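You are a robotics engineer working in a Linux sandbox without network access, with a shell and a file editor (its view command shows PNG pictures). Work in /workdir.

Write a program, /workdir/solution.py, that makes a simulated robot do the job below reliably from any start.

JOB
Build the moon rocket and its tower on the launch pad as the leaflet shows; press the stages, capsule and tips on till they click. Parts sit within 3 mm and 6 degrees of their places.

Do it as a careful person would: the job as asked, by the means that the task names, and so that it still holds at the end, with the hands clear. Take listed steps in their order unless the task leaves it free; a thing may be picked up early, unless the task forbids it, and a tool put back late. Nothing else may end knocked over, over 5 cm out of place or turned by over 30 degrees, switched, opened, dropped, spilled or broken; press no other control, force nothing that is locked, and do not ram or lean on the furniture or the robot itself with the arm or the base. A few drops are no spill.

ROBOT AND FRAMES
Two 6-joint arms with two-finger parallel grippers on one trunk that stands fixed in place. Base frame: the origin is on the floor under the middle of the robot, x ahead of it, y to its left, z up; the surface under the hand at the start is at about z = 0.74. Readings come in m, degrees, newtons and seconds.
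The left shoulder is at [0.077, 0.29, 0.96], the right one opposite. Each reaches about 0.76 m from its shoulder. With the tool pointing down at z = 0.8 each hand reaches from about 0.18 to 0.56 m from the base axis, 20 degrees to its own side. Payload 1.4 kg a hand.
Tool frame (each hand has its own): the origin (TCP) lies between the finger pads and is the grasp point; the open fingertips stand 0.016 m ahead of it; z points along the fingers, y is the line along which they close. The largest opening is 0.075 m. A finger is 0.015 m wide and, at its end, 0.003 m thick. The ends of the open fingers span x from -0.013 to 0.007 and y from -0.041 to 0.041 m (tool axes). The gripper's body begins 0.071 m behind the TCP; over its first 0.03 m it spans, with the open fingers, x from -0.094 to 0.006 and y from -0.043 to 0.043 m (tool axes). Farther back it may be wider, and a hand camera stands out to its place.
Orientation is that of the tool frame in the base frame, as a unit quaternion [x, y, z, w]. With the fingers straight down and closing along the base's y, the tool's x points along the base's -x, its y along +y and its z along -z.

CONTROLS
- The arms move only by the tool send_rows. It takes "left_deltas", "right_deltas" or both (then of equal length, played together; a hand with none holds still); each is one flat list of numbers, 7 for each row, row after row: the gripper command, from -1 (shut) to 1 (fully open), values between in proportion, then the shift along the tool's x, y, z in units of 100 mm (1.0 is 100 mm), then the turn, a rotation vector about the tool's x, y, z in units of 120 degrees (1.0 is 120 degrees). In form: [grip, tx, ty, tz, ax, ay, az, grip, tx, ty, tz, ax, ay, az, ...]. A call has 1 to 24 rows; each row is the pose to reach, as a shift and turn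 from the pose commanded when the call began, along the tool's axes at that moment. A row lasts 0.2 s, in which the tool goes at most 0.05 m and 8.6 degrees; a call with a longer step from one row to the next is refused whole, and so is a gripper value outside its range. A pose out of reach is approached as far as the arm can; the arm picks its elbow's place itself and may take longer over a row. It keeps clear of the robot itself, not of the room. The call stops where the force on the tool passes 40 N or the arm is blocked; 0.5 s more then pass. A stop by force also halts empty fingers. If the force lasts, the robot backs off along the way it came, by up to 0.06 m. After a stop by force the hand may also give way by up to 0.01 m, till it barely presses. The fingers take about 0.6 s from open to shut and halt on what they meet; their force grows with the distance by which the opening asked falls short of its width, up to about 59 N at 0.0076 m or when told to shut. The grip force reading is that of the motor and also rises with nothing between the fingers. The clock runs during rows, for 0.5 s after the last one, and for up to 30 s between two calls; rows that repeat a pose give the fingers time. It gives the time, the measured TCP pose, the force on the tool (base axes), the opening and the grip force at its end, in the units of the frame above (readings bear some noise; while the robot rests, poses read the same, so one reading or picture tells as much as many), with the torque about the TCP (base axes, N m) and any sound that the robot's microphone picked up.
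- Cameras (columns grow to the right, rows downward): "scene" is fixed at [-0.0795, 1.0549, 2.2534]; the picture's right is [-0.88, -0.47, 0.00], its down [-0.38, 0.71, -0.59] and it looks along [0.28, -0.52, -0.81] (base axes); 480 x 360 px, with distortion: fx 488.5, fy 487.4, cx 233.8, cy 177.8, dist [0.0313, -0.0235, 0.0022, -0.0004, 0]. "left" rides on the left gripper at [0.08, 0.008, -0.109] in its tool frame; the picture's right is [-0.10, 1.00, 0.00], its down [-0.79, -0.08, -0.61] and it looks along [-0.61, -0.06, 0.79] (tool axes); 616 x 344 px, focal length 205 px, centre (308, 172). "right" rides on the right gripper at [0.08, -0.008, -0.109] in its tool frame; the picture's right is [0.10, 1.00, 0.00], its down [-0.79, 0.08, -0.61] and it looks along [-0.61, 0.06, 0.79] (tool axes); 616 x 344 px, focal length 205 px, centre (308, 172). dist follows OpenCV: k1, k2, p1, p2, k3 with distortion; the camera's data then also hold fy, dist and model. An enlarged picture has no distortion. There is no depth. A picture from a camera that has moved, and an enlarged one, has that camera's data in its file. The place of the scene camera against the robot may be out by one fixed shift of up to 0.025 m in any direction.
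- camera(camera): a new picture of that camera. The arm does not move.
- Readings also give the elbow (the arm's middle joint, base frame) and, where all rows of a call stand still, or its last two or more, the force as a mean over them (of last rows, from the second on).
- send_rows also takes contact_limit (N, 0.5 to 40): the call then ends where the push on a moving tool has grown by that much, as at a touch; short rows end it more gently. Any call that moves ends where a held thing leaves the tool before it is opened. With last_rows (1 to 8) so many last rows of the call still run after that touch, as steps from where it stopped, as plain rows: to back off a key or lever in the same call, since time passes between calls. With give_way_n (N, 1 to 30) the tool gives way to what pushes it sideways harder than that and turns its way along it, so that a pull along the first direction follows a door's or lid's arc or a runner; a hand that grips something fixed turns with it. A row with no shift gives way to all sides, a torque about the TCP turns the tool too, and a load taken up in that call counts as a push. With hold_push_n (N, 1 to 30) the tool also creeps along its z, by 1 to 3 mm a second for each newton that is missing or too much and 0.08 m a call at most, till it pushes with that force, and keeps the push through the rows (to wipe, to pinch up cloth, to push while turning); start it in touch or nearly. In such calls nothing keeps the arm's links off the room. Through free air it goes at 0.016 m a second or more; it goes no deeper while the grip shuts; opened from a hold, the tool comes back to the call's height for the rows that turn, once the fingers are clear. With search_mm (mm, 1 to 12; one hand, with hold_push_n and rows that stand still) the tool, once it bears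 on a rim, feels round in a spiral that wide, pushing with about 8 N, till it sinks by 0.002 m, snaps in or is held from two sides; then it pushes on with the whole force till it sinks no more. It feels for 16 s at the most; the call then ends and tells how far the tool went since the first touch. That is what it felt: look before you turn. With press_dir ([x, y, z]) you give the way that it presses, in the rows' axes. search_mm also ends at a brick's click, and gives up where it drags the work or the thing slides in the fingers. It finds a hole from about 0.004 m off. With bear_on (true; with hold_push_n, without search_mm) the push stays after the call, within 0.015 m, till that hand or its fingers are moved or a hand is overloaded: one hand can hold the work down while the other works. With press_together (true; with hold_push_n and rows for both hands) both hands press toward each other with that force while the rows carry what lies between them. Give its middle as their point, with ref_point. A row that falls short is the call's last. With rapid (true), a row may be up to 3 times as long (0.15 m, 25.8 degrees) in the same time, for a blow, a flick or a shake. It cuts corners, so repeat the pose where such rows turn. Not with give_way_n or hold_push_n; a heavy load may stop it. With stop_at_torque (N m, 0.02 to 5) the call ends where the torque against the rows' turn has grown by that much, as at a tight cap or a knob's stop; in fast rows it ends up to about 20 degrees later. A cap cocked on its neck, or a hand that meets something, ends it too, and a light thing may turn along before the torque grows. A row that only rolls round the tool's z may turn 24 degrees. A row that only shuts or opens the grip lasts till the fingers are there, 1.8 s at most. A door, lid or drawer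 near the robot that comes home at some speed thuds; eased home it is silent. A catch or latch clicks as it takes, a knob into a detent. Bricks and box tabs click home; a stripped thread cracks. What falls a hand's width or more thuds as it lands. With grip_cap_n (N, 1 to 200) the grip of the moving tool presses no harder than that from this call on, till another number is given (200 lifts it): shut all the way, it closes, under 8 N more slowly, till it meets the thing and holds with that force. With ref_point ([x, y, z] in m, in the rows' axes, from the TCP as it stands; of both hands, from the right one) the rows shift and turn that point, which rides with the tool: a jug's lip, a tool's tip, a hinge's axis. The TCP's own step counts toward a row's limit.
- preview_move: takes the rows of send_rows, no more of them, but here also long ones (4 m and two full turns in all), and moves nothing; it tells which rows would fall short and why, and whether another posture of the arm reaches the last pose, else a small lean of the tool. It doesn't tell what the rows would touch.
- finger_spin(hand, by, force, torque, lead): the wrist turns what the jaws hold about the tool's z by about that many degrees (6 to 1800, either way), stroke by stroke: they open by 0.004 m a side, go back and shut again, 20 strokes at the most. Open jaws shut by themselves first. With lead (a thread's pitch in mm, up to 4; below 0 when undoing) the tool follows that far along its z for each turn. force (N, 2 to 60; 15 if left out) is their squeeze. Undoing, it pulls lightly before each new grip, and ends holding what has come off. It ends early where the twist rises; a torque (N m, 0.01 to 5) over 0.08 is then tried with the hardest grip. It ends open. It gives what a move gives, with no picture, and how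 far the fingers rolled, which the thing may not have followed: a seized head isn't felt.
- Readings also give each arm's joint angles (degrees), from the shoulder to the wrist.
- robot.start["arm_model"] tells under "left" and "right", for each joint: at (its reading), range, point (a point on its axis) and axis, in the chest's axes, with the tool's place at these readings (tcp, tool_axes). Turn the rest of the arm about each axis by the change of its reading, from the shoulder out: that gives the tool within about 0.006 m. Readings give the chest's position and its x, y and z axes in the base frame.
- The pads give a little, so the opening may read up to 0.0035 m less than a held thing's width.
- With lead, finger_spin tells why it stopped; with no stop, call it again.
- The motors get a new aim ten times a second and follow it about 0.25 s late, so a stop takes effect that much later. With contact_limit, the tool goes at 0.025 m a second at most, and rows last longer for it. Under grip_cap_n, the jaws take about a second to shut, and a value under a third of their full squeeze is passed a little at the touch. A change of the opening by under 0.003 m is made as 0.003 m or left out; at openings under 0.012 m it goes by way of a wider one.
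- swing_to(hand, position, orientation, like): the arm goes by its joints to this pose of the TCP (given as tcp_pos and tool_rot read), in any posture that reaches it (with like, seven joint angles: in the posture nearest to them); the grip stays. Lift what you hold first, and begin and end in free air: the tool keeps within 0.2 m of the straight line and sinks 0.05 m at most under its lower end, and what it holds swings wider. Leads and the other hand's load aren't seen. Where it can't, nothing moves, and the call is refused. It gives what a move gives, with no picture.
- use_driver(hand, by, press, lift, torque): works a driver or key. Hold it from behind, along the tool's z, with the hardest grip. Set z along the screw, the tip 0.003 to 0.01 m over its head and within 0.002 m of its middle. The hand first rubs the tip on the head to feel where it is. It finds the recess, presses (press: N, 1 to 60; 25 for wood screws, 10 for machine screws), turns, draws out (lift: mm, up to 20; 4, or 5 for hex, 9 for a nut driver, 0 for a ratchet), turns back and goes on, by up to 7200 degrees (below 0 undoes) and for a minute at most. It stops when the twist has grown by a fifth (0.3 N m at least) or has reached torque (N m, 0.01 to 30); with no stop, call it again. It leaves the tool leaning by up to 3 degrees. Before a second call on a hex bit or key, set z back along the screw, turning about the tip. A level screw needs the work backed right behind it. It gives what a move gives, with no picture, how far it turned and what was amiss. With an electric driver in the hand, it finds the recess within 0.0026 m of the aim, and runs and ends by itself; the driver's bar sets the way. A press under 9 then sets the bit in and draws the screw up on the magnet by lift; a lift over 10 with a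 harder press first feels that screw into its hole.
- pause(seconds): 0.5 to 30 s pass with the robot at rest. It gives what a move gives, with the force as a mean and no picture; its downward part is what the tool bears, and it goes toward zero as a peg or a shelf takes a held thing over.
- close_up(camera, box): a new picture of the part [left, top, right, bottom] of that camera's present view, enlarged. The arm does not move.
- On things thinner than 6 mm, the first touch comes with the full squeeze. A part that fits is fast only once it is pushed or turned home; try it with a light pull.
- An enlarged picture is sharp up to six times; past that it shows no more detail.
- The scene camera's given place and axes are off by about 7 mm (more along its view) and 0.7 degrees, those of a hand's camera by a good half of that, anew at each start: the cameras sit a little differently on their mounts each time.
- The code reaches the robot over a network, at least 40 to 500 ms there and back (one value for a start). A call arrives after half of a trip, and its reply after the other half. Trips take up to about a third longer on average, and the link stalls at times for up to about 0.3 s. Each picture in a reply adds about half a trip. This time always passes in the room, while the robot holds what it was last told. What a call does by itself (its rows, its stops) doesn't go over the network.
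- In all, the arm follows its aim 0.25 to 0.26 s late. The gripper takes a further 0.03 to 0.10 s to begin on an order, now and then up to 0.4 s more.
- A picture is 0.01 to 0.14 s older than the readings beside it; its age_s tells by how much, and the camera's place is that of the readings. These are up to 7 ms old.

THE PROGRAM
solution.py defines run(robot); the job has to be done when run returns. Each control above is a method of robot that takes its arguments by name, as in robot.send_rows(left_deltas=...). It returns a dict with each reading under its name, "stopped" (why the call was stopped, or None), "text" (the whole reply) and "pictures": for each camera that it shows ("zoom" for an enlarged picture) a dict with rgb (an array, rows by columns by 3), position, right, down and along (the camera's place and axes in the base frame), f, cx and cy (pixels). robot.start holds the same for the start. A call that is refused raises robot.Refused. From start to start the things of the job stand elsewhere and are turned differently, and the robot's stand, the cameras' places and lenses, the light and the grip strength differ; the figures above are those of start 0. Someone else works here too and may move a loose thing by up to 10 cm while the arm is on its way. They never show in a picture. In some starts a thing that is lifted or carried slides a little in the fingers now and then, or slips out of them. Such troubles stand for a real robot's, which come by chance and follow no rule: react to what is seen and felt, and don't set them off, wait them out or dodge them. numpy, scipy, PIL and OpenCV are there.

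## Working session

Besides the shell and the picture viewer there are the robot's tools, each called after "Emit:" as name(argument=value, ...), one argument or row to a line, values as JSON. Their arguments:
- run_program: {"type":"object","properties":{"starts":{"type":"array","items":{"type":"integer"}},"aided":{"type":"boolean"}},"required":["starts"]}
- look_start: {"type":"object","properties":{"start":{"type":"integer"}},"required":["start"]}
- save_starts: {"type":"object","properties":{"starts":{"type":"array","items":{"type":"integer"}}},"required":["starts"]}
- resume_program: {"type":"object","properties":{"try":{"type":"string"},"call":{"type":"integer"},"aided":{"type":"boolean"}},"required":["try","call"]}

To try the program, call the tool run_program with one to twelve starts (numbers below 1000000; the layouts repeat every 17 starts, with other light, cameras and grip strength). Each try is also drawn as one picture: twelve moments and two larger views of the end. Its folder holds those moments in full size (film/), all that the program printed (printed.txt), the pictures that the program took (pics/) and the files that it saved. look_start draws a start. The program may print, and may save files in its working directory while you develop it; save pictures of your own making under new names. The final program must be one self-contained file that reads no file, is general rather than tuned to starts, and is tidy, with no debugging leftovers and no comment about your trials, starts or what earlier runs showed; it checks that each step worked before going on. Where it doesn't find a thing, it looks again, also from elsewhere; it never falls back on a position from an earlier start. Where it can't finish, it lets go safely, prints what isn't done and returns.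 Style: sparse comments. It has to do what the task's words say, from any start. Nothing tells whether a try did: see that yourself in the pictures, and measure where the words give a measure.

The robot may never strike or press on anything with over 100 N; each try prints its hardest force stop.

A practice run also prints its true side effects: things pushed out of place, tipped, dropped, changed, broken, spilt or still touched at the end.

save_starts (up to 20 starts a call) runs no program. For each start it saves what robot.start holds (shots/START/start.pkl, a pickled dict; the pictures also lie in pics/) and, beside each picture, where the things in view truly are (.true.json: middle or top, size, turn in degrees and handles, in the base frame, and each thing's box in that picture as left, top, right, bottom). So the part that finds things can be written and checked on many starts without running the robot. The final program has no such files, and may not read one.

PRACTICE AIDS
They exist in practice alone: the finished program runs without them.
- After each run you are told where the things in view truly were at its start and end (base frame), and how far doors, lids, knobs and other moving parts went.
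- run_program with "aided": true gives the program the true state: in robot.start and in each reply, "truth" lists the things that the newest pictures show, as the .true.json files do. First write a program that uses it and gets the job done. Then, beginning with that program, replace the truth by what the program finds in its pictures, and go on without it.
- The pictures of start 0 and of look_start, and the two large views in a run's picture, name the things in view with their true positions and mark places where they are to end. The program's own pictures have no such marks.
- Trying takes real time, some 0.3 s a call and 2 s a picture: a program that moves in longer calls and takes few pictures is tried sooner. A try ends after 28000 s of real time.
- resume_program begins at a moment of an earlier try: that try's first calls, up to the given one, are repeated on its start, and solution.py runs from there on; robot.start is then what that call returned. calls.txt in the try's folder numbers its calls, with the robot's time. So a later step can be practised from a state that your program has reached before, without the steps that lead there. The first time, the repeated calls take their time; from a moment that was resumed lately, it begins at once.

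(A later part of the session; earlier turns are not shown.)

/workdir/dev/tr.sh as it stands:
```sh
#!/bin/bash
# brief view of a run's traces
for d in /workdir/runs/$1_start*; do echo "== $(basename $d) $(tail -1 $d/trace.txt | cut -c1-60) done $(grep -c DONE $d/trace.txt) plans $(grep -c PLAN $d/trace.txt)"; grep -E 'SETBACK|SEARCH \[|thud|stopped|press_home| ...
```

```bash
cd /workdir; dev/tr.sh 037 150 14; grep -n -E 'PLAN|LOWER|SETBACK|DONE|SEARCH|PUTBY|heard|stopped|true short' runs/037_start38/trace.txt | cut -c1-170 | head -60
```

```text
== 037_start29  942 END t1381 cpu94 mem509 done 15 plans 31
 327 press_home
 438 press_home
 517 press_home
 619 press_home
 700 press_home
 782 press_home
 834 press_home
== 037_start30  850 END t1678 cpu82 mem490 done 15 plans 27
 344 press_home
 506 press_home
 583 press_home
 661 press_home
 714 press_home
== 037_start31  956 END t1542 cpu102 mem529 done 15 plans 32
 343 press_home
 452 press_home
 535 press_home
 611 press_home
 687 press_home
 791 press_home
 841 press_home
== 037_start38 1063 END t1728 cpu126 mem512 done 9 plans 31
 199 SETBACK the right hand did not get there
 228 SEARCH [('booster pair', array([ 626., -214.,  761.]), 90)] lost []
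 434    !! None ['heard: thud']
 478 press_home
 553 press_home
 631 press_home
 647    !! stopped in row 4 (right hand): the force on the tool passed its limit at 40 N (the readings are from after the stop); the commanded pose is
 650 SETBACK the booster tip has not clicked
 651 press_home
 655 SETBACK the booster tip is not where it was
 675 SEARCH [('booster tip', array([ 570., -156.,  763.]), 101)] lost []
 734 press_home
 755 SETBACK the booster tip has not clicked
 756 press_home
== 037_start42  691 END t1135 cpu156 mem522 done 4 plans 25
 263 SETBACK the booster pair does not go on
 290 SEARCH [('booster pair', array([608., 304., 761.]), 90)] lost []
 315    !! None ['heard: thud']
 322 SETBACK the booster pair is not where it was
 343 SEARCH [('booster pair', array([334.,  59., 761.]), 90)] lost ['booster tip']
 364 SEARCH [] lost ['booster tip']
 364 SEARCH [] lost ['booster tip']
 386 SEARCH [] lost ['booster tip']
 386 SEARCH [] lost ['booster tip']
 405 SEARCH [] lost ['booster tip']
 405 SEARCH [] lost ['booster tip']
 429 SEARCH [] lost ['booster tip']
 449 SEARCH [] lost ['booster tip']
 455 SETBACK the left hand did not get there
== 037_start43 1167 END t1671 cpu102 mem505 done 15 plans 30
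 232 SETBACK the fin does not go on
 258 SEARCH [('fin', array([327., 230., 748.]), 0)] lost []
 374 SETBACK the fin does not go on
 401 SEARCH [('fin', array([328., 230., 748.]), 0)] lost []
 622 press_home
 732 press_home
 891 press_home
 945 press_home
1000 press_home
1046    !! stopped in row 4 (right hand): the arm was blocked; the commanded pose is now the measured one ['stopped in row 4 (right hand): the arm was
1054 press_home
4:  75 SEARCH 16 lost []
5:  75 PLAN t89 cpu20 tail unit [587.4 128.  748. ] left cost 1.2 w44 tilt -30->-30 seat H[-0.   3.9 42.7]
38: 101 LOWER tail unit True [-0.1 -0.6  0.2  0.1  0.1  0.1]
44: 107 DONE tail unit False
45: 107 PLAN t155 cpu21 fin [370.2 250.5 748. ] left cost 1.3 w4 tilt 7->7 seat H[ 0.   6.4 47. ]
81: 134 LOWER fin True [-0.5  0.6  0.4  0.2  0.2 -0.1]
88: 140 DONE fin False
89: 140 PLAN t206 cpu22 fin [370.2 324.9 748. ] left cost 1.3 w4 tilt -8->-8 seat H[-0.   4.2 41.8]
145: 169 LOWER fin True [ 0.1  0.5  0.3  0.  -0.1  0. ]
163: 175 DONE fin False
164: 175 PLAN t259 cpu23 booster pair [314.1 198.9 748.1] right cost 1.2 w25 tilt -30->-30 seat H[ -0.   20.9 104.7]
236: 193    true short booster pair [  32.8   -0.2  110.  -174.     2. ]
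249: 197    true short booster pair [  35.5    1.4  114.  -175.     2. ]
254: 198    true short booster pair [  36.3    2.6   82.  -174.     2. ]
260: 199 SETBACK the right hand did not get there
262: 200    true short booster pair [  36.3   -2.5  103.  -175.     1. ]
340: 228 SEARCH [('booster pair', array([ 626., -214.,  761.]), 90)] lost []
341: 228 PLAN t348 cpu32 booster pair [ 626.5 -213.9  760.6] right cost 3.5 w59 tilt -30->60 rest [ 450. -140.  748.] 0 H[  9.    0.  118.4]
428: 251 PLAN t395 cpu33 booster pair [ 450.8 -139.7  748. ] right cost 1.2 w25 tilt -23->-22 seat H[ -0.   13.8 105.2]
471: 266    true short booster pair [ 36.7   0.6 136.  179.  179. ]
485: 270    true short booster pair [ 35.1  -1.7  85.  179.  178. ]
500: 275    true short booster pair [ 37.6   0.8  84.  179.  179. ]
504: 276    true short booster pair [ 33.5   6.1  72.  179.  177. ]
513: 278 LOWER booster pair True [-1.1  6.7  1.8  1.   0.1  0.4]
521: 281    true short booster pair [ 34.6  10.4  70.  178.  180. ]
532: 284 DONE booster pair False
533: 284 PLAN t447 cpu34 booster pair [590.3 270.2 748. ] left cost 1.3 w59 tilt -23->-22 seat H[-3.2  0.  80.2]
589: 303    true short booster pair [ -37.1    1.3  135.  -180.     1. ]
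592: 304    true short booster pair [ 34.6  10.4  70.  178.  180. ]
594: 304    true short booster pair [ -38.1    1.1  134.  -180.     1. ]
596: 305    true short booster pair [ 34.6  10.4  70.  178.  180. ]
598: 305    true short booster pair [ -38.1    1.1  134.  -180.     1. ]
601: 306    true short booster pair [ 34.6  10.4  70.  178.  180. ]
603: 306    true short booster pair [ -38.1    1.1  134.  -180.     1. ]
608: 307    true short booster pair [ 34.6  10.4  70.  178.  180. ]
610: 307    true short booster pair [ -37.9    0.1   89.  -179.     0. ]
613: 308    true short booster pair [ 34.6  10.4  70.  178.  180. ]
615: 308    true short booster pair [ -37.9    0.1   89.  -179.     0. ]
617: 309    true short booster pair [ 34.6  10.4  70.  178.  180. ]
619: 309    true short booster pair [ -37.9    0.1   89.  -179.     0. ]
621: 310    true short booster pair [ 34.6  10.4  70.  178.  180. ]
623: 310    true short booster pair [ -37.9    0.1   89.  -179.     0. ]
627: 311    true short booster pair [ 34.6  10.4  70.  178.  180. ]
629: 311    true short booster pair [ -37.6   -0.8   82.  -180.     2. ]
632: 312    true short booster pair [ 34.6  10.4  70.  178.  180. ]
634: 312    true short booster pair [ -38.8   -0.1   73.  -180.     2. ]
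637: 313    true short booster pair [ 34.6  10.4  70.  178.  180. ]
639: 313    true short booster pair [ -38.8   -0.1   71.  -180.     2. ]
642: 314    true short booster pair [ 34.6  10.4  70.  178.  180. ]
644: 314    true short booster pair [ -35.7   -0.4   70.  -180.     0. ]
647: 315    true short booster pair [ 34.6  10.4  70.  179.  180. ]
649: 315    true short booster pair [ -35.7   -0.4   70.  -180.     0. ]
652: 316    true short booster pair [ 34.6  10.4  70.  179.  180. ]
654: 316    true short booster pair [ -35.7   -0.4   70.  -180.     0. ]
656: 316 LOWER booster pair True [ 1.5 -0.8  2.1 -0.2 -0.4 -0.1]
658: 317    true short booster pair [ 34.6  10.4  70.  179.  180. ]
660: 317    true short booster pair [ -35.7   -0.4   70.  -180.     0. ]
663: 318    true short booster pair [ 34.6  10.4  70.  179.  180. ]
665: 318    true short booster pair [ -35.7   -0.4   71.  -180.     0. ]
668: 319    true short booster pair [ 34.6  10.4  70.  179.  180. ]
```

View /workdir/runs/037_start38/film.png

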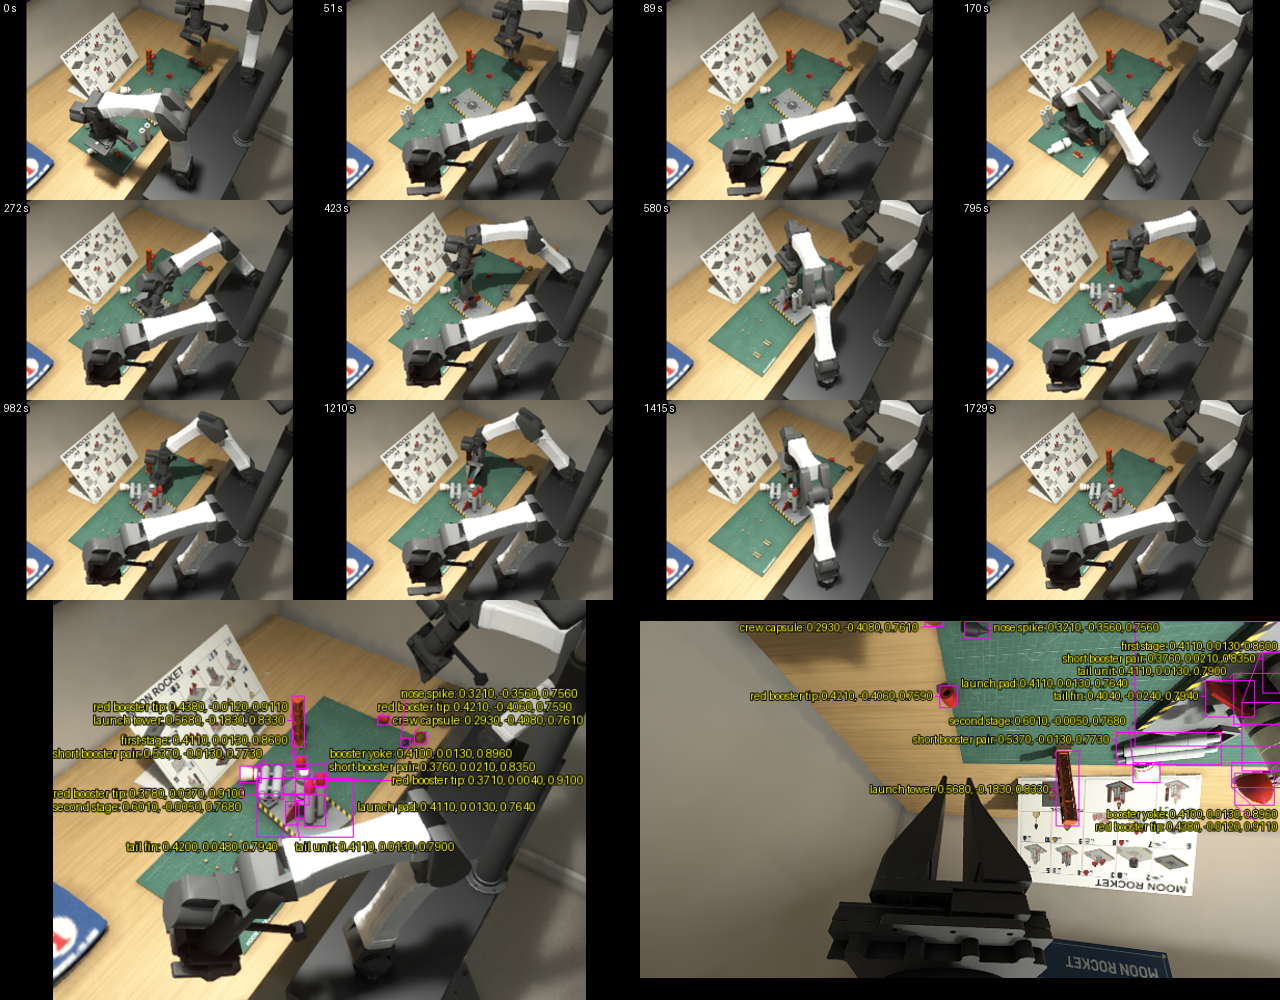

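```bash
cd /workdir; sed -n '164,345p' runs/037_start38/trace.txt | grep -v -E 'true (tail|launch pad|booster yoke|red|second|first|crew|nose)' | cut -c1-170 | head -90
```

```text
 175 PLAN t259 cpu23 booster pair [314.1 198.9 748.1] right cost 1.2 w25 tilt -30->-30 seat H[ -0.   20.9 104.7]
 176   go left [ 50. -20. 115.  50.  -0.   0.]
 177   go right [ 59.  39.  72.  38. -15. -20.]
 179   cal n7 [ 0.2 -0.1  0.1  0.  -0.1 -0. ]
 180   fit measure booster pair sc 0.76 n 237 d [ 0.3  1.1 -0.4  0.2  0.   0. ] sd [0.2 0.6 0.4] true [ 6.7 -0.1 -0.2] y174.0 t0
 181   line err [-1.6 -0.6  0.1 -0.2  0.2  0.2] F [-0.2 -0.7  0.3] w 45.1
 183   fit measure booster pair sc 0.77 n 236 d [-0.1  0.4 -0.4  0.1  0.  -0.1] sd [0.1 0.5 0.3] true [ 6.7 -0.5  0.2] y174.0 t0
 184   line err [ 0.7 -0.7 -0.8 -0.3 -0.1 -0. ] F [-1.1 -2.2  0.6] w 45.1
 185   line err [-1.2  1.3  0.6  0.2  0.4  0.2] F [-1.7 -1.5 -0.1] w 45.1
 186   line err [ 1.  -2.2 -2.6 -0.3 -0.2 -0. ] F [-2.4 -2.2 -1. ] w 45.1
 187   line err [ 0.3  1.   0.5  0.1  0.1 -0.3] F [-1.4 -3.  -0.2] w 45.1
 187   settle err [ 0.3  1.   0.5  0.1  0.1 -0.3] F [-1.4 -3.  -0.2] w 45.1
 188   grip 0.0 -> 24.0 f 21.9
 189   line err [-0.  -0.8 -2.6 -0.4  0.2  0.1] F [-0.2  1.1 -1.5] w 24.0
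 190   line err [ 0.  -1.3 -0.8 -0.3  0.2  0. ] F [ 0.6  1.6 -0.1] w 23.6
 192   fit check_hold booster pair sc 0.26 n 204 d [ 0.  -0.5 -0.6 -0.8  0.6  0.1] sd [0.3 0.9 0.7] true [  3.4  -9.4 -33.3] y-180.0 t16
 192   fit check_hold booster pair sc 0.30 n 134 d [-0.1 -1.4 -2.4 -3.4  0.9  0.1] sd [0.7 1.3 1. ] true [  3.5  -8.5 -31.5] y-180.0 t16
 192   fit check_hold booster pair sc 0.37 n 143 d [-0.3 -3.5 -1.4 -8.6  1.7  0. ] sd [0.7 1.2 0.7] true [  3.4  -9.4 -27.3] y-180.0 t16
 192   fit check_hold booster pair sc 0.28 n 144 d [ 0.  -0.2 -2.5 -2.4  1.   0.1] sd [0.6 1.2 0.7] true [  3.8  -5.6 -26.7] y-180.0 t16
 192   fit check_hold booster pair sc 0.27 n 131 d [-0.1 -1.8  1.6  2.1 -0.6  0.4] sd [0.6 1.  0.6] true [  2.9 -14.3 -36.8] y-180.0 t16
 192   fit check_hold booster pair sc 0.49 n 135 d [ 0.6  4.9 -4.6  0.2  0.6 -0.2] sd [0.7 1.  0.6] true [  3.6  -6.8 -26.1] y-180.0 t16
 192   fit check_hold booster pair sc 0.51 n 131 d [0.3 2.6 0.1 0.  0.7 0.3] sd [0.7 1.1 0.6] true [  3.7  -7.5 -25.6] y-180.0 t16
 192   fit check_hold booster pair sc 0.68 n 135 d [ 1.   9.4 -3.3 -5.4  1.  -0. ] sd [0.9 1.1 0.5] true [  3.7  -7.1 -22.7] y-180.0 t16
 192   fit check_hold booster pair sc 0.61 n 144 d [ 0.   1.1 -4.8 -3.9  1.   0.4] sd [0.7 1.  0.4] true [  3.6  -9.1 -27.2] y-180.0 t16
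 192   fit check_hold booster pair sc 0.23 n 152 d [-0.2 -3.5 -0.3 -1.1 -2.1 -2.2] sd [0.2 1.3 0.8] true [  2.8 -13.6 -38.4] y-180.0 t16
 192   fit check_hold booster pair sc 0.23 n 139 d [-0.2 -1.8  0.8 -1.  -1.1  1.1] sd [0.5 1.6 1.1] true [  2.5 -18.3 -34.3] y-180.0 t16
 192   fit check_hold booster pair sc 0.25 n 138 d [ 0.1 -0.4  0.2 -3.4 -0.2  0.2] sd [0.6 1.4 1. ] true [  3.  -12.6 -34.2] y-180.0 t16
 192   fit check_hold booster pair sc 0.17 n 130 d [-0.3 -2.  -0.5 -1.2 -1.8  0.2] sd [0.5 1.5 0.8] true [  2.3 -21.3 -39.5] y-180.0 t16
 192   fit check_hold booster pair sc 0.46 n 124 d [ 1.1  0.9 -0.6  3.7  0.8  3.6] sd [0.8 1.4 1. ] true [  4.3   8.6 -28.6] y-180.0 t16
 192   fit check_hold booster pair sc 0.46 n 121 d [ 0.9  0.7 -1.5  0.5  0.4  2.9] sd [0.9 1.8 1.2] true [  4.3   5.8 -22.5] y-180.0 t16
 192   fit check_hold booster pair sc 0.47 n 134 d [1.5 2.  0.4 1.7 0.8 3.6] sd [0.7 1.5 1. ] true [  4.4  11.7 -24.8] y-180.0 t16
 192   fit check_hold booster pair sc 0.44 n 119 d [ 1.   7.3 -4.7  5.2 -0.7  1.1] sd [0.9 1.4 1.2] true [  3.9  -3.9 -25.8] y-180.0 t16
 192   fit check_hold booster pair sc 0.17 n 133 d [ 0.4 -0.6 -1.4  0.8 -2.4 -1.6] sd [0.5 1.6 0.9] true [  1.4 -24.3 -45.9] y-180.0 t16
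 192   fit check_hold booster pair sc 0.16 n 139 d [ 0.1 -0.7 -0.7 -2.3 -2.7  0.4] sd [0.4 1.7 1. ] true [  1.4 -27.2 -41.4] y-180.0 t16
 192   fit check_hold booster pair sc 0.20 n 133 d [ 0.1 -1.  -0.3 -1.  -2.  -0.3] sd [0.5 1.4 0.9] true [  2.2 -19.7 -42.3] y-180.0 t16
 192   fit check_hold booster pair sc 0.15 n 128 d [ 0.5 -0.9 -1.8 -1.3 -2.4 -2.7] sd [0.4 1.8 0.9] true [  0.7 -30.2 -46.8] y-180.0 t16
 192 seat
 193    true short booster pair [  32.8   -0.2  110.  -174.     2. ]
 193   go right [ 27.  19.  99.  24. -37. -37.]
 195   fit check_hold booster pair sc 0.48 n 211 d [-0.   0.8 -1.  -0.4 -0.1  0.4] sd [0.3 0.8 0.3] true [  6.   -0.1 -22.2] y174.0 t1
 196   cal n8 [-0.1 -0.3 -0.2 -0.   0.  -0. ]
 196   fit sight_pad group sc 0.65 n 444 d [ 0.5  0.3  0.4 -0.2  0.  -0.2] sd [0.1 0.5 0.4] 
 197    true short booster pair [  35.5    1.4  114.  -175.     2. ]
 197   line err [ 1.7  0.8  0.7  0.  -0.1  0. ] F [ 0.3  0.7 -1.3] w 23.6
 197   settle err [ 1.7  0.8  0.7  0.  -0.1  0. ] F [ 0.3  0.7 -1.3] w 23.6
 198    true short booster pair [  36.3    2.6   82.  -174.     2. ]
 198   line err [ 3.3  5.3 12.6  1.6 -1.2  0.1] F [-1.2 -0.8  4.5] w 23.6
 199   line err [ 3.7  4.8 11.8  1.7 -1.2  0.2] F [-0.4 -0.7  5.7] w 23.6
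 199 SETBACK the right hand did not get there
 200    true short booster pair [  36.3   -2.5  103.  -175.     1. ]
 200   line err [-1.1 -5.6 -9.4 -1.4  0.3 -0.3] F [-0.5  0.  -0.8] w 23.6
 200 set_down
 202   go right [17. 30. 89. 53. 45. 85.]
 205   cal n9 [ 0.2 -0.5  0.2 -0.   0.  -0. ]
 206   line err [ 4.4 -2.1 17.5 -2.5 -1.5  0.6] F [-0.6  2.3  6.8] w 23.6
 207   line err [ 8.4 -4.3 25.1 -2.9 -3.1  0.1] F [ 0.1  2.3 12.9] w 23.8
 208   grip 37.8 -> 37.7 f 0.0
 209   line err [-1.4  1.1 -3.2  0.3  0.3 -0.1] F [ 0.3 -0.8 -0.5] w 37.7
 209 seek
 210   go right [-24.  42.  91.  41. -33.  98.]
 215   cal n10 [-0.  -0.  -0.2  0.   0.  -0. ]
 216   go right [18. 38. 81. 69. 34. 55.]
 221   cal n11 [ 0.2  0.1 -0.1  0.  -0.1 -0. ]
 222   go right [-46.  15. 125.  13. -49.  41.]
 228   cal n12 [ 0.1 -0.2 -0.  -0.  -0.  -0. ]
 228   fit measure booster pair sc 0.11 n 708 d [ 0.1 -0.6  0.6  0.8  0.2 -0.3] sd [0.2 0.1 0.2] true [ 64.5  72.4 -57.1] y-4.0 t90
 228   fit measure launch tower sc 0.88 n 94 d [ 1.6 -0.6  0.  -0.  -0.2 -0.2] sd [1.5 0.2 0.8] true [ 7.1  2.6 -0. ] y-90.0 t0
 228   fit measure booster tip sc 0.60 n 169 d [-0.2 -0.3 -0.5 -0.8 -0.1  1.7] sd [0.2 0.1 0.2] true [9.1 1.2 0.1] y-50.0 t101
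 228   fit measure booster tip sc 0.67 n 190 d [ 0.1  0.3 -0.3 -0.6 -0.  -0.8] sd [0.3 0.2 0.4] true [ 8.7  1.6 -0. ] y38.0 t101
 228   fit measure booster tip sc 0.69 n 184 d [-0.5  0.4  0.7 -0.1  0.4 -0. ] sd [0.2 0.2 0.3] true [10.   0.5 -0.5] y-43.0 t101
 228 SEARCH [('booster pair', array([ 626., -214.,  761.]), 90)] lost []
 228 PLAN t348 cpu32 booster pair [ 626.5 -213.9  760.6] right cost 3.5 w59 tilt -30->60 rest [ 450. -140.  748.] 0 H[  9.    0.  118.4]
 229   go right [ -3.  32. 104.  16. -19. -30.]
```

```bash
cd /workdir; grep -v '    true ' runs/037_start42/trace.txt | awk '$1>=205 && $1<=325' | cut -c1-170 | head -130
```

```text
 205   line err [-1.2  0.7  6.4 -0.1 -0.1 -0.1] F [-0.7 -0.6  7.8] w 58.1
 206   push err [-0.6  0.1  3.3 -0.1 -0.1 -0.2] F [-1.   0.8  7.7] w 58.1 [ 0.   0.  -2.5]
 206 LOWER booster pair False [-0.3 -0.1 16.8 -0.1 -0.1 -0.2]
 207   line err [ 0.4  0.7 -1.9 -0.1 -0.1  0.1] F [ 0.4 -0.5 -1.2] w 58.1
 210   fit check_hold booster pair sc 0.45 n 345 d [-0.7  0.   0.2  0.2  0.6 -0.3] sd [0.4 0.1 0.3] true [  1.9   0.3 -18. ] y-2.0 t1
 210   fit sight_host launch pad sc 0.82 n 506 d [ 0.8  0.1  0.1  0.  -0.2  0.1] sd [0.2 0.2 0.2] true [ 1.3 -0.3 -1.1] y-3.0 t0
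 211   line err [ 0.4 -0.6  3.7 -0.3 -0.7 -0.4] F [ 1.1 -0.4  1.6] w 58.1
 212   line err [ 0.4  0.2  7.  -0.3 -0.6 -0.3] F [-1.7 -0.5  5.1] w 58.1
 213   push err [ 2.3 -0.7  2.  -0.2 -0.8 -0.3] F [-1.9  1.4  7.2] w 58.1 [ 0.   0.  -2.5]
 213 LOWER booster pair False [ 3.7 -1.1 16.2 -0.2 -0.8 -0.3]
 214   line err [ 0.9  0.2  1.  -0.1 -0.1  0.1] F [-1.5  0.9 -1. ] w 58.1
 217   fit check_hold booster pair sc 0.49 n 368 d [-0.5  0.1 -0.5  0.1  2.   0.1] sd [0.4 0.1 0.3] true [  1.2   0.5 -17.7] y-2.0 t1
 217   fit sight_host launch pad sc 0.81 n 500 d [ 0.7 -0.3 -0.  -0.  -0.1  0.1] sd [0.2 0.2 0.2] true [ 1.3  0.1 -1. ] y-3.0 t0
 218   line err [-0.4  0.7  3.2  0.   0.1 -0.1] F [ 1.5 -0.2  2.5] w 58.1
 219   line err [-0.1  0.5  6.9  0.1 -0.  -0.1] F [-0.3  0.9  8.2] w 58.1
 220   push err [-0.3  0.9  2.5  0.2  0.1 -0.1] F [-1.3  1.   7.7] w 58.1 [ 0.   0.  -2.5]
 220 LOWER booster pair False [-0.5  1.2 15.9  0.2  0.1 -0.1]
 221   line err [ 0.6  0.2 -2.8 -0.1 -0.2  0. ] F [-0.6  0.2 -1.7] w 58.1
 224   fit check_hold booster pair sc 0.50 n 350 d [-0.2 -0.  -0.3 -0.   0.8 -0. ] sd [0.4 0.1 0.3] true [  1.1  -0.3 -16.9] y-2.0 t0
 224   fit sight_host launch pad sc 0.80 n 493 d [ 0.7 -0.1 -0.2  0.  -0.1  0. ] sd [0.2 0.2 0.2] true [ 1.4 -0.1 -0.9] y-3.0 t0
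 225   line err [-1.8  0.2  2.5 -0.1  0.3 -0. ] F [ 0.6 -1.5  2.2] w 58.1
 226   line err [-1.7 -0.8  7.3 -0.   0.2 -0.2] F [-1.3 -0.1  7.9] w 58.1
 227   push err [-0.6 -0.5  2.1 -0.1 -0.3 -0.3] F [-1.4  0.9  7.9] w 58.1 [ 0.   0.  -2.5]
 227 LOWER booster pair False [-0.2 -0.6 15.3 -0.1 -0.3 -0.3]
 228   line err [ 0.5  0.  -3.  -0.1 -0.2  0. ] F [-0.4  0.5 -1.6] w 58.1
 231   fit check_hold booster pair sc 0.49 n 361 d [-0.7 -0.   0.2  0.1  2.1  0.2] sd [0.4 0.1 0.3] true [  0.8  -0.5 -16.9] y-2.0 t1
 231   fit sight_host launch pad sc 0.79 n 481 d [ 0.6 -0.1 -0.2 -0.  -0.1  0.1] sd [0.3 0.2 0.2] true [ 1.5 -0.1 -0.8] y-3.0 t0
 232   line err [ 2.3 -0.1  2.9 -0.1 -0.5 -0.2] F [ 2.4 -0.2  1.6] w 58.1
 233   line err [ 1.7 -0.6  6.5 -0.1 -0.6 -0.3] F [-1.1  1.3  6.5] w 58.1
 234   push err [ 3.4 -0.4  3.  -0.1 -1.1 -0.2] F [-2.4  2.3  5.4] w 58.1 [ 0.   0.  -2.5]
 234 LOWER booster pair False [ 5.2 -0.6 16.  -0.1 -1.1 -0.2]
 235   line err [ 0.9  0.2 -1.  -0.1 -0.2  0. ] F [ 1.9 -1.5 -0.3] w 58.1
 238   fit check_hold booster pair sc 0.53 n 371 d [-0.8  0.  -0.7  0.2  1.4 -0.2] sd [0.4 0.1 0.3] true [  1.6  -0.1 -17. ] y-2.0 t0
 238   fit sight_host launch pad sc 0.79 n 470 d [ 0.6 -0.3  0.1  0.  -0.2 -0.1] sd [0.3 0.2 0.2] true [ 1.5  0.1 -1.1] y-3.0 t0
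 239   line err [-2.8  1.1  1.4  0.   0.4 -0.1] F [-3.3  1.9  3.1] w 58.1
 240   line err [-3.1  0.7  7.2  0.2  0.4 -0. ] F [-4.   2.6  5.1] w 58.1
 241   push err [-1.4  0.6  2.8  0.3  0.1 -0.4] F [-2.5  2.8  6.7] w 58.1 [ 0.   0.  -2.5]
 241 LOWER booster pair False [-1.5  1.1 14.8  0.3  0.1 -0.4]
 242   line err [ 0.4  0.  -3.7 -0.1 -0.2  0. ] F [ 0.7 -0.9 -1.5] w 58.1
 245   fit check_hold booster pair sc 0.53 n 374 d [-0.8  0.  -0.4  0.1  1.6  0.1] sd [0.4 0.1 0.3] true [  0.6   0.2 -16.2] y-2.0 t1
 245   fit sight_host launch pad sc 0.79 n 468 d [ 0.8 -0.4  0.1 -0.1 -0.2 -0. ] sd [0.3 0.2 0.2] true [ 1.3  0.1 -1.1] y-3.0 t0
 246   line err [ 0.5 -1.6  1.4  0.2 -0.1 -0.3] F [ 2.6 -0.2  2.8] w 58.1
 247   line err [ 1.9 -1.3  7.1  0.  -0.4 -0.2] F [-2.1  0.1 10. ] w 58.1
 248   push err [ 1.8 -1.3  2.2  0.1 -0.5 -0.4] F [-0.8  1.6  7. ] w 58.1 [ 0.   0.  -2.5]
 248 LOWER booster pair False [ 2.7 -1.2 14.1  0.1 -0.5 -0.4]
 249   line err [ 0.3 -0.1 -2.1 -0.1  0.  -0. ] F [-0.5  0.4 -1.7] w 58.1
 252   fit check_hold booster pair sc 0.52 n 378 d [-0.3  0.   0.   0.1  1.9  0.5] sd [0.4 0.1 0.3] true [  1.6  -0.3 -16. ] y-2.0 t0
 252   fit sight_host launch pad sc 0.81 n 454 d [ 0.6 -0.2 -0.1  0.  -0.1 -0. ] sd [0.3 0.2 0.2] true [ 1.5 -0.  -1. ] y-3.0 t0
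 253   line err [ 1.2  1.   2.1  0.1 -0.2 -0.2] F [ 0.8 -1.1  1.2] w 58.1
 254   line err [ 3.1  0.2  6.9  0.2 -1.  -0.1] F [-1.1  1.3  5.9] w 58.1
 255   push err [ 3.1  0.5  2.3  0.2 -0.9 -0.1] F [-2.6  1.7  4.7] w 58.1 [ 0.   0.  -2.5]
 255 LOWER booster pair False [ 4.6  0.8 14.9  0.2 -0.9 -0.1]
 256   line err [ 0.8  0.5 -3.9 -0.1 -0.   0.1] F [ 0.   0.4 -1.6] w 58.1
 259   fit check_hold booster pair sc 0.56 n 372 d [-0.9  0.1 -0.6  0.1  1.9  0.1] sd [0.4 0.1 0.2] true [  0.6   0.1 -15.5] y-2.0 t0
 259   fit sight_host launch pad sc 0.80 n 436 d [ 0.7 -0.4 -0.  -0.  -0.1  0. ] sd [0.3 0.2 0.2] true [ 1.3  0.2 -1. ] y-3.0 t0
 260   line err [-3.8  0.1  0.7  0.2  0.9  0. ] F [-2.9 -0.2  3.7] w 58.1
 261   line err [-1.7 -0.5  7.5  0.4  0.3 -0.6] F [-2.9  0.   7.7] w 58.1
 262   push err [-1.9 -0.4  2.   0.4  0.2 -0.8] F [-1.6  0.9 10.1] w 58.1 [ 0.   0.  -2.5]
 262 LOWER booster pair False [-2.1  0.2 13.4  0.4  0.2 -0.8]
 263   line err [ 0.5  0.1 -4.5 -0.2 -0.2  0. ] F [-0.6 -0.4 -2.2] w 58.1
 263 SETBACK the booster pair does not go on
 264   line err [-0.7  0.9 -5.4 -0.   0.3  0.3] F [ 0.   0.1 -0.8] w 58.1
 264 set_down
 265   go left [ -7.  32.  87.  24. -17. -24.]
 267   cal n15 [-0.  -0.1  0.   0.   0.  -0. ]
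 268   line err [-1.6 -0.   7.9  0.2  0.  -0.3] F [-3.8 -0.2  3.4] w 58.1
 269   line err [ 7.7  3.3 15.6  0.8 -2.3  0.5] F [-2.  -0.4  5. ] w 57.7
 270   grip 71.7 -> 71.7 f 0.1
 271   line err [-1.3 -1.3 -2.7  0.8 -3.1 -0.3] F [1.7 0.  0.1] w 71.7
 271 seek
 272   go left [-15.  45.  67.  57. -24.  91.]
 277   cal n16 [0.1 0.1 0.1 0.  0.  0. ]
 279   go left [ -12.   45.   77.   41.  -23. -106.]
 284   cal n17 [-0.1  0.   0.1 -0.   0.  -0. ]
 285   go left [-26.  32. 104.  10. -42.  26.]
 290   cal n18 [-0.   0.1  0.   0.   0.   0. ]
 290   fit measure booster pair sc 0.10 n 708 d [-0.5  0.8  0.3  0.7  0.8 -3. ] sd [0.2 0.2 0.2] true [-44.2 -24.5 -56.8] y12.0 t90
 290   fit measure booster pair sc 0.66 n 359 d [ 0.2 -0.1  0.7 -0.4  0.1 -0.4] sd [0.2 0.7 0.4] true [ 1.5 -0.1 -1.2] y-114.0 t0
 290 SEARCH [('booster pair', array([608., 304., 761.]), 90)] lost []
 290 PLAN t415 cpu33 booster pair [608.2 304.4 760.7] left cost 4.2 w59 tilt -30->60 rest [330.  60. 748.] 0 H[  9.    0.  101.4]
 291   go left [-14.  36.  99.  21. -24. -50.]
 294   cal n19 [-0.1  0.   0.  -0.   0.   0. ]
 295   fit measure booster pair sc 0.79 n 206 d [-0.2  0.1 -0.2  0.3  0.4 -0. ] sd [0.3 0.2 0.2] true [ 1.7  0.3 -0.6] y12.0 t90
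 296   line err [ 3.4  1.1 -2.7  0.4 -2.6 -0.3] F [-2.1 -0.4  1.2] w 74.9
 298   fit measure booster pair sc 0.76 n 196 d [ 0.   0.3 -0.1 -0.  -0.  -0. ] sd [0.2 0.2 0.1] true [ 1.7  0.  -0.5] y12.0 t90
 299   line err [ 3.2 -0.  -5.4  0.1 -2.1 -0.2] F [-3.7  0.4  1. ] w 74.9
 300   line err [ 4.6 -0.4 -3.2  0.1 -2.5 -0.3] F [-1.   1.4  0.3] w 74.9
 301   line err [ 4.4 -0.4 -3.4  0.  -2.5 -0.3] F [-1.2  0.7  0.1] w 74.9
 302   line err [ 5.6 -0.2 -2.8 -0.3 -2.2 -0.2] F [ 0.2 -0.8  1.2] w 74.9
 303   line err [10.9 -2.2 -2.2 -0.7 -3.7 -0.1] F [-0.7  0.7  0.2] w 74.9
 303   settle err [10.9 -2.2 -2.2 -0.7 -3.7 -0.1] F [-0.7  0.7  0.2] w 74.9
 304   grip 0.0 -> 60.2 f 21.3
 305   line err [ 0.9  0.4 -6.2 -0.2 -2.1  0.2] F [-0.6 -0.7 -1.7] w 60.2
 306   line err [-0.8  0.3 -5.6  0.4 -2.  -0.1] F [ 1.7 -1.  -1.2] w 60.2
 308   fit check_hold booster pair sc 0.12 n 190 d [ 0.   0.3  0.5  0.5 -0.5 -2.3] sd [0.4 0.3 0.3] true [ 1.6 -3.4 -1.5] y-25.0 t89
 308   fit check_hold booster pair sc 0.71 n 125 d [ 0.3 -2.5 -0.1 -0.   0.2 -6.1] sd [0.2 0.2 0.1] true [ 1.4 -0.6 -0.9] y-25.0 t89
 308   fit check_hold booster pair sc 0.17 n 126 d [-1.7 -1.1  0.7 -1.4  1.2 -2.3] sd [0.5 0.4 0.3] true [ 0.9 -3.9  3.4] y-25.0 t89
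 308   fit check_hold booster pair sc 0.15 n 129 d [-0.6 -0.7 -1.  -1.   0.6 -2.6] sd [0.4 0.3 0.3] true [5.3 0.3 4.8] y-25.0 t89
 308   fit check_hold booster pair sc 0.12 n 122 d [-0.2  0.1  2.5  0.2 -2.2  2.2] sd [0.6 0.4 0.3] true [-2.9 -7.2 -5. ] y-25.0 t89
 308   fit check_hold booster pair sc 0.13 n 106 d [ 0.2  0.8  0.6 -1.7 -1.2 -0.4] sd [0.6 0.4 0.3] true [ 2.7 -2.7  4.1] y-25.0 t89
 308   fit check_hold booster pair sc 0.11 n 109 d [ 0.8  0.5  2.  -0.3 -1.3 -0.8] sd [0.5 0.4 0.3] true [-0.3 -4.3  7.8] y-25.0 t89
 308   fit check_hold booster pair sc 0.08 n 113 d [ 0.   0.1  3.2  0.4 -2.  -1.2] sd [0.6 0.5 0.3] true [6.  0.7 6.3] y-25.0 t89
 308   fit check_hold booster pair sc 0.14 n 99 d [ 1.4  0.9 -0.5 -0.2  0.4 -0.3] sd [0.6 0.5 0.4] true [-3.1 -6.7  3.7] y-25.0 t89
 308   fit check_hold booster pair sc 0.16 n 137 d [-1.3 -1.5 -2.5 -1.   1.2 -1.1] sd [0.4 0.3 0.3] true [ 2.6 -2.1 -4.4] y-25.0 t89
 308   fit check_hold booster pair sc 0.16 n 137 d [-1.2 -2.3 -1.2 -1.4  2.4 -1.6] sd [0.4 0.3 0.3] true [-0.  -3.2 -0.6] y-25.0 t89
 308   fit check_hold booster pair sc 0.14 n 137 d [-1.2 -1.9 -0.  -1.7  0.9 -1.6] sd [0.4 0.3 0.3] true [ 5.5  1.  -2. ] y-25.0 t89
 308   fit check_hold booster pair sc 0.17 n 132 d [-2.1 -1.6 -2.3 -3.   3.  -2.4] sd [0.5 0.3 0.3] true [-1.4 -5.9 -6.1] y-25.0 t89
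 308   fit check_hold booster pair sc 0.13 n 116 d [-0.2 -0.5 -0.1  1.1  0.3 -1.2] sd [0.4 0.4 0.4] true [ 6.4  1.4 11.5] y-25.0 t89
 308   fit check_hold booster pair sc 0.12 n 83 d [ 0.2  0.5  1.   0.9  1.3 -1.7] sd [0.5 0.4 0.5] true [ 3.4 -1.5 15.5] y-25.0 t89
 308   fit check_hold booster pair sc 0.11 n 109 d [-0.4 -0.1  1.5  0.6 -0.7 -1.5] sd [0.6 0.5 0.4] true [ 9.6  3.7 14.8] y-25.0 t89
 308   fit check_hold booster pair sc 0.14 n 88 d [ 0.3  0.1  1.6 -0.3 -1.6  0.2] sd [0.5 0.4 0.4] true [ 1.1 -3.1  8.4] y-25.0 t89
 308   fit check_hold booster pair sc 0.12 n 145 d [-0.9 -0.8 -0.  -1.2  1.9 -0.8] sd [0.5 0.3 0.8] true [  3.1  -2.2 -14.7] y-25.0 t89
 308   fit check_hold booster pair sc 0.12 n 149 d [ 0.5 -0.2  0.4  0.9 -0.1 -0. ] sd [0.5 0.4 0.8] true [ -0.7  -4.7 -10.1] y-25.0 t89
 308   fit check_hold booster pair sc 0.13 n 148 d [-0.6 -1.5  1.3 -0.6  1.1 -1.2] sd [0.4 0.3 0.7] true [  6.    1.2 -11.2] y-25.0 t89
 308   fit check_hold booster pair sc 0.10 n 147 d [-0.4 -0.   0.7  0.3  1.4  0.4] sd [0.6 0.4 0.8] true [ -2.1  -6.9 -16.9] y-25.0 t89
 308 set_down
 309   go left [-10.  38. 110.  50.  55. -73.]
 311   cal n20 [ 0.1 -0.   0.1 -0.  -0.1  0. ]
 312   fit check_hold booster pair sc 0.71 n 188 d [ 0.   0.   0.  -0.   0.1  0.1] sd [0.1 0.1 0.2] true [ 1.9 -0.1 -0. ] y67.0 t3
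 313   line err [ 2.5  0.1 -7.6 -0.6 -2.4  0.3] F [-2.   0.5 -0.2] w 59.2
 314   line err [ 4.3 -1.9  0.3 -1.5 -2.2  0.1] F [0.4 1.  4.6] w 58.8
 315    !! None ['heard: thud']
 315   grip 72.8 -> 72.8 f 0.1
 316   line err [  0.1   0.5 -11.8   0.3  -3.   -0.1] F [-0.4  0.  -0.4] w 72.8
 316 PLAN t470 cpu34 booster pair [337.9  55.6 748. ] left cost 1.7 w25 tilt -30->-30 seat H[ -0.   13.1 104.7]
 318   go left [-47.   6. 124.  19. -13. -21.]
 321   cal n21 [-0.   0.1 -0.1 -0.   0.  -0. ]
 322   fit measure booster pair sc 0.20 n 237 d [-0.8  7.5  0.2  0.   0.6 -0.4] sd [0.6 0.3 0.5] true [-36.1 -64.1 -56.7] y-27.0 t90
 322 SETBACK the booster pair is not where it was
 322 seek
```

```bash
cd /workdir; grep -v -E 'true (tail|launch pad|booster yoke|red|second|first|crew|nose)' runs/037_start42/trace.txt | awk '$1>=165 && $1<=204' | cut -c1-150 | head -60; ls runs/037_start42/ov | grep booster | head -20; ls runs/037_start38/ov | grep booster | head -12
```

```text
 165   line err [-0.7  0.9 -5.   0.4  0.3  0.1] F [-0.4 -0.2  0. ] w 3.5
 166   line err [ 0.5 -0.4  3.3 -0.1  0.2  0.1] F [ 0.2 -0.8  0.3] w 3.5
 167   line err [-0.1 -0.5  1.4 -0.1  0.2 -0.1] F [0.  0.  0.4] w 3.5
 168   line err [-0.3 -0.5  1.3  0.   0.2 -0.1] F [-2.1  1.4  1.2] w 3.5
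 168 LOWER fin True [-0.4 -0.5  0.1  0.   0.2 -0.1]
 169   push err [ 0.1  0.1 -1.  -0.   0.2  0.1] F [-1.4 -0.6  5. ] w 3.5 [-0. -0. -4.]
 170   push err [ 0.5 -0.2  0.1 -0.1  0.1  0.1] F [ 1.7 -1.2  0.6] w 3.5 [0. 0. 2.]
 171   grip 17.5 -> 17.5 f 0.1
 172   line err [ 1.2  0.3 -0.6  0.3  0.1  0.1] F [ 2.6 -1.2 -0.1] w 17.5
 174   fit confirm fin sc 0.84 n 28 d [ 0.3 -0.7  0.6  1.   0.   0.1] sd [0.3 1.4 1.4] true [1.7 1.8 0.5] y177.0 t1
 174 DONE fin False
 174 PLAN t247 cpu19 booster pair [329.2 105.  748. ] left cost 1.4 w59 tilt -23->-23 seat H[ -3.2   0.  100.2]
 175   go left [-44.  12. 111.  52. -21. -77.]
 177   cal n13 [-0.2 -0.1  0.1 -0.   0.  -0. ]
 178   fit measure booster pair sc 0.71 n 230 d [ 0.5  0.5  0.2  0.2 -0.3  0. ] sd [0.3 0.2 0.4] true [ 1.3 -0.5 -0.7] y34.0 t0
 179   line err [ 0.9  0.7  0.2  0.   0.  -0. ] F [-0.6 -0.6  1.3] w 74.9
 181   fit measure booster pair sc 0.70 n 233 d [-0.2 -0.8 -0.4 -0.2  0.1 -0.2] sd [0.3 0.2 0.3] true [ 1.5  0.3 -0.3] y34.0 t0
 182   line err [-0.6  0.1 -0.8  0.2  0.  -0.1] F [ 0.2 -0.5  1.2] w 74.9
 183   line err [ 0.1  0.5  0.3  0.3 -0.  -0. ] F [ 0.4 -1.   1.4] w 74.9
 183   settle err [ 0.1  0.5  0.3  0.3 -0.  -0. ] F [ 0.4 -1.   1.4] w 74.9
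 184   grip 0.0 -> 58.1 f 20.5
 185   line err [-1.3  0.  -0.8 -0.3 -0.   0.1] F [-0.7  1.1 -1.3] w 58.1
 186   line err [-0.4 -0.2 -0.1 -0.4 -0.2 -0.1] F [ 0.5 -1.4 -0.8] w 58.1
 188   fit check_hold booster pair sc 0.37 n 240 d [-0.1 -0.3 -1.9 -1.3  2.8  0.2] sd [0.5 0.3 0.4] true [  2.3   0.1 -17.5] y34.0 t1
 188   fit check_hold booster pair sc 0.40 n 160 d [ 0.2 -0.1 -2.8 -1.3  2.7  0.3] sd [0.7 0.4 0.5] true [  1.9  -0.  -16.7] y34.0 t1
 188   fit check_hold booster pair sc 0.42 n 159 d [-1.7 -1.3  1.2 -1.   1.9  0.2] sd [0.6 0.4 0.5] true [  1.9  -0.1 -15.1] y34.0 t1
 188   fit check_hold booster pair sc 0.41 n 158 d [ 3.5  2.1 -0.2 -0.6  1.6  0.7] sd [0.6 0.4 0.5] true [  2.6   0.4 -15.1] y34.0 t1
 188   fit check_hold booster pair sc 0.38 n 157 d [-5.6 -3.9 -0.5  0.8 -0.6  0.4] sd [0.6 0.4 0.5] true [  2.5   0.3 -19.4] y34.0 t1
 188   fit check_hold booster pair sc 0.28 n 163 d [ 3.5  2.2 -3.6  3.7 -2.9  1.3] sd [0.7 0.4 0.5] true [  3.7   1.  -15.8] y34.0 t1
 188   fit check_hold booster pair sc 0.28 n 164 d [ 1.3  0.9 -0.8 -0.   1.   1.2] sd [0.7 0.4 0.5] true [  3.9   1.1 -13.1] y34.0 t1
 188   fit check_hold booster pair sc 0.23 n 161 d [ 3.7  2.7  0.9  1.6 -2.   1. ] sd [0.8 0.4 0.6] true [  7.4   3.2 -16.2] y34.0 t1
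 188   fit check_hold booster pair sc 0.26 n 165 d [-0.1 -0.3 -1.9  2.  -0.2  0.9] sd [0.8 0.5 0.5] true [  2.   0. -18.] y34.0 t1
 188   fit check_hold booster pair sc 0.17 n 150 d [ 0.2 -0.4  0.4 -1.4  2.1 -1. ] sd [1.  0.6 0.7] true [ -2.9  -3.  -21.1] y34.0 t1
 188   fit check_hold booster pair sc 0.18 n 149 d [-0.9 -1.4 -0.3 -1.   0.9 -1.3] sd [0.9 0.5 0.7] true [ -3.7  -3.2 -14.9] y34.0 t1
 188   fit check_hold booster pair sc 0.27 n 151 d [-2.6 -1.9 -0.4 -3.7  2.2  2.7] sd [0.6 0.3 0.5] true [  3.8   1.2 -16.2] y34.0 t1
 188   fit check_hold booster pair sc 0.20 n 150 d [-0.2 -0.8  0.2 -0.4  0.1  1.1] sd [1.1 0.6 0.8] true [ -7.8  -6.1 -21.3] y34.0 t1
 188   fit check_hold booster pair sc 0.21 n 186 d [-0.7  0.1 -1.4  0.6  1.   0. ] sd [1.  0.6 0.4] true [ 14.3   7.4 -20. ] y34.0 t1
 188   fit check_hold booster pair sc 0.22 n 184 d [ 1.6  1.6 -0.5  1.8 -0.8 -0.7] sd [1.  0.6 0.5] true [ 10.1   4.7 -15.2] y34.0 t1
 188   fit check_hold booster pair sc 0.26 n 184 d [-0.8  0.3  1.9  1.4 -1.3 -1.3] sd [0.8 0.5 0.4] true [ 18.4   9.9 -19.1] y34.0 t1
 188   fit check_hold booster pair sc 0.23 n 184 d [ 1.1  1.  -0.5  2.   0.   0.3] sd [1.  0.6 0.4] true [  7.2   3.  -21.3] y34.0 t1
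 188   fit check_hold booster pair sc 0.15 n 132 d [-0.6 -1.4 -0.9 -0.8 -1.6 -1. ] sd [0.9 0.5 0.7] true [ -8.   -6.  -23.3] y34.0 t1
 188   fit check_hold booster pair sc 0.19 n 132 d [-1.4 -1.4 -1.2 -1.9 -0.8 -0.7] sd [0.8 0.5 0.7] true [ -9.2  -7.2 -17.5] y34.0 t1
 188   fit check_hold booster pair sc 0.21 n 133 d [-0.7 -1.  -0.6 -2.1  2.  -1.2] sd [0.7 0.4 0.6] true [ -4.   -3.7 -19.5] y34.0 t1
 188   fit check_hold booster pair sc 0.16 n 135 d [-1.  -1.  -0.1 -0.6 -0.8 -2.1] sd [0.9 0.5 0.7] true [-12.9  -9.9 -24.6] y34.0 t1
 188 seat
 189    true short booster pair [ 37.1  -0.1 119.    0.    3. ]
 189   go left [-28.  41.  61.  53. -10. -24.]
 191   fit check_hold booster pair sc 0.43 n 240 d [ 0.6 -0.2 -0.6  0.   0.3  0.1] sd [0.6 0.1 0.3] true [  2.4  -0.1 -16.5] y-3.0 t3
 192   cal n14 [ 0.1 -0.   0.  -0.  -0.   0. ]
 192   fit sight_pad group sc 0.68 n 453 d [-0.2  0.2  0.2 -0.2  0.1 -0.1] sd [0.3 0.1 0.4] 
 192   settle err [ 0.1 -0.2  0.7  0.1 -0.1 -0. ] F [-0.9  0.7 -0.2] w 58.1
 193    true short booster pair [34.   0.8 74.   0.   2. ]
 193   line err [-2.4  0.6 -0.   0.   0.6  0. ] F [0. 0. 1.] w 58.1
 196   fit check_hold booster pair sc 0.46 n 335 d [ 0.4 -0.1  0.3 -0.2 -1.5 -0.1] sd [0.4 0.1 0.4] true [  2.4  -0.  -17.9] y-3.0 t2
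 196   fit sight_host launch pad sc 0.82 n 507 d [ 0.6 -0.  -0.1  0.1 -0.1 -0. ] sd [0.2 0.2 0.2] true [ 1.5 -0.2 -0.9] y-3.0 t0
 197    true short booster pair [35.   0.8 71.   0.   1. ]
 197   line err [-1.   0.3  3.4  0.   0.2  0.1] F [-3.5  1.7  1. ] w 58.1
 198   line err [-1.2 -0.4  7.6  0.1  0.2 -0.2] F [-0.6  0.3  5.6] w 58.1
 199    true short booster pair [37.1 -0.1 71.   1.   1. ]
 199   push err [ 2.3 -1.   2.1 -0.1 -0.7 -0. ] F [-0.5  0.8  6.1] w 58.1 [ 0.   0.  -2.5]
0178_measure_boosterpair.jpg
0181_measure_boosterpair.jpg
0188_check_hold_boosterpair.jpg
0191_check_hold_boosterpair.jpg
0196_check_hold_boosterpair.jpg
0203_check_hold_boosterpair.jpg
0210_check_hold_boosterpair.jpg
0217_check_hold_boosterpair.jpg
0224_check_hold_boosterpair.jpg
0231_check_hold_boosterpair.jpg
0238_check_hold_boosterpair.jpg
0245_check_hold_boosterpair.jpg
0252_check_hold_boosterpair.jpg
0259_check_hold_boosterpair.jpg
0290_measure_boosterpair.jpg
0295_measure_boosterpair.jpg
0298_measure_boosterpair.jpg
0308_check_hold_boosterpair.jpg
0312_check_hold_boosterpair.jpg
0322_measure_boosterpair.jpg
0180_measure_boosterpair.jpg
0183_measure_boosterpair.jpg
0192_check_hold_boosterpair.jpg
0195_check_hold_boosterpair.jpg
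0228_measure_boosterpair.jpg
0228_measure_boostertip.jpg
0232_measure_boosterpair.jpg
0235_measure_boosterpair.jpg
0242_check_hold_boosterpair.jpg
0247_check_hold_boosterpair.jpg
0255_measure_boosterpair.jpg
0258_measure_boosterpair.jpg
```

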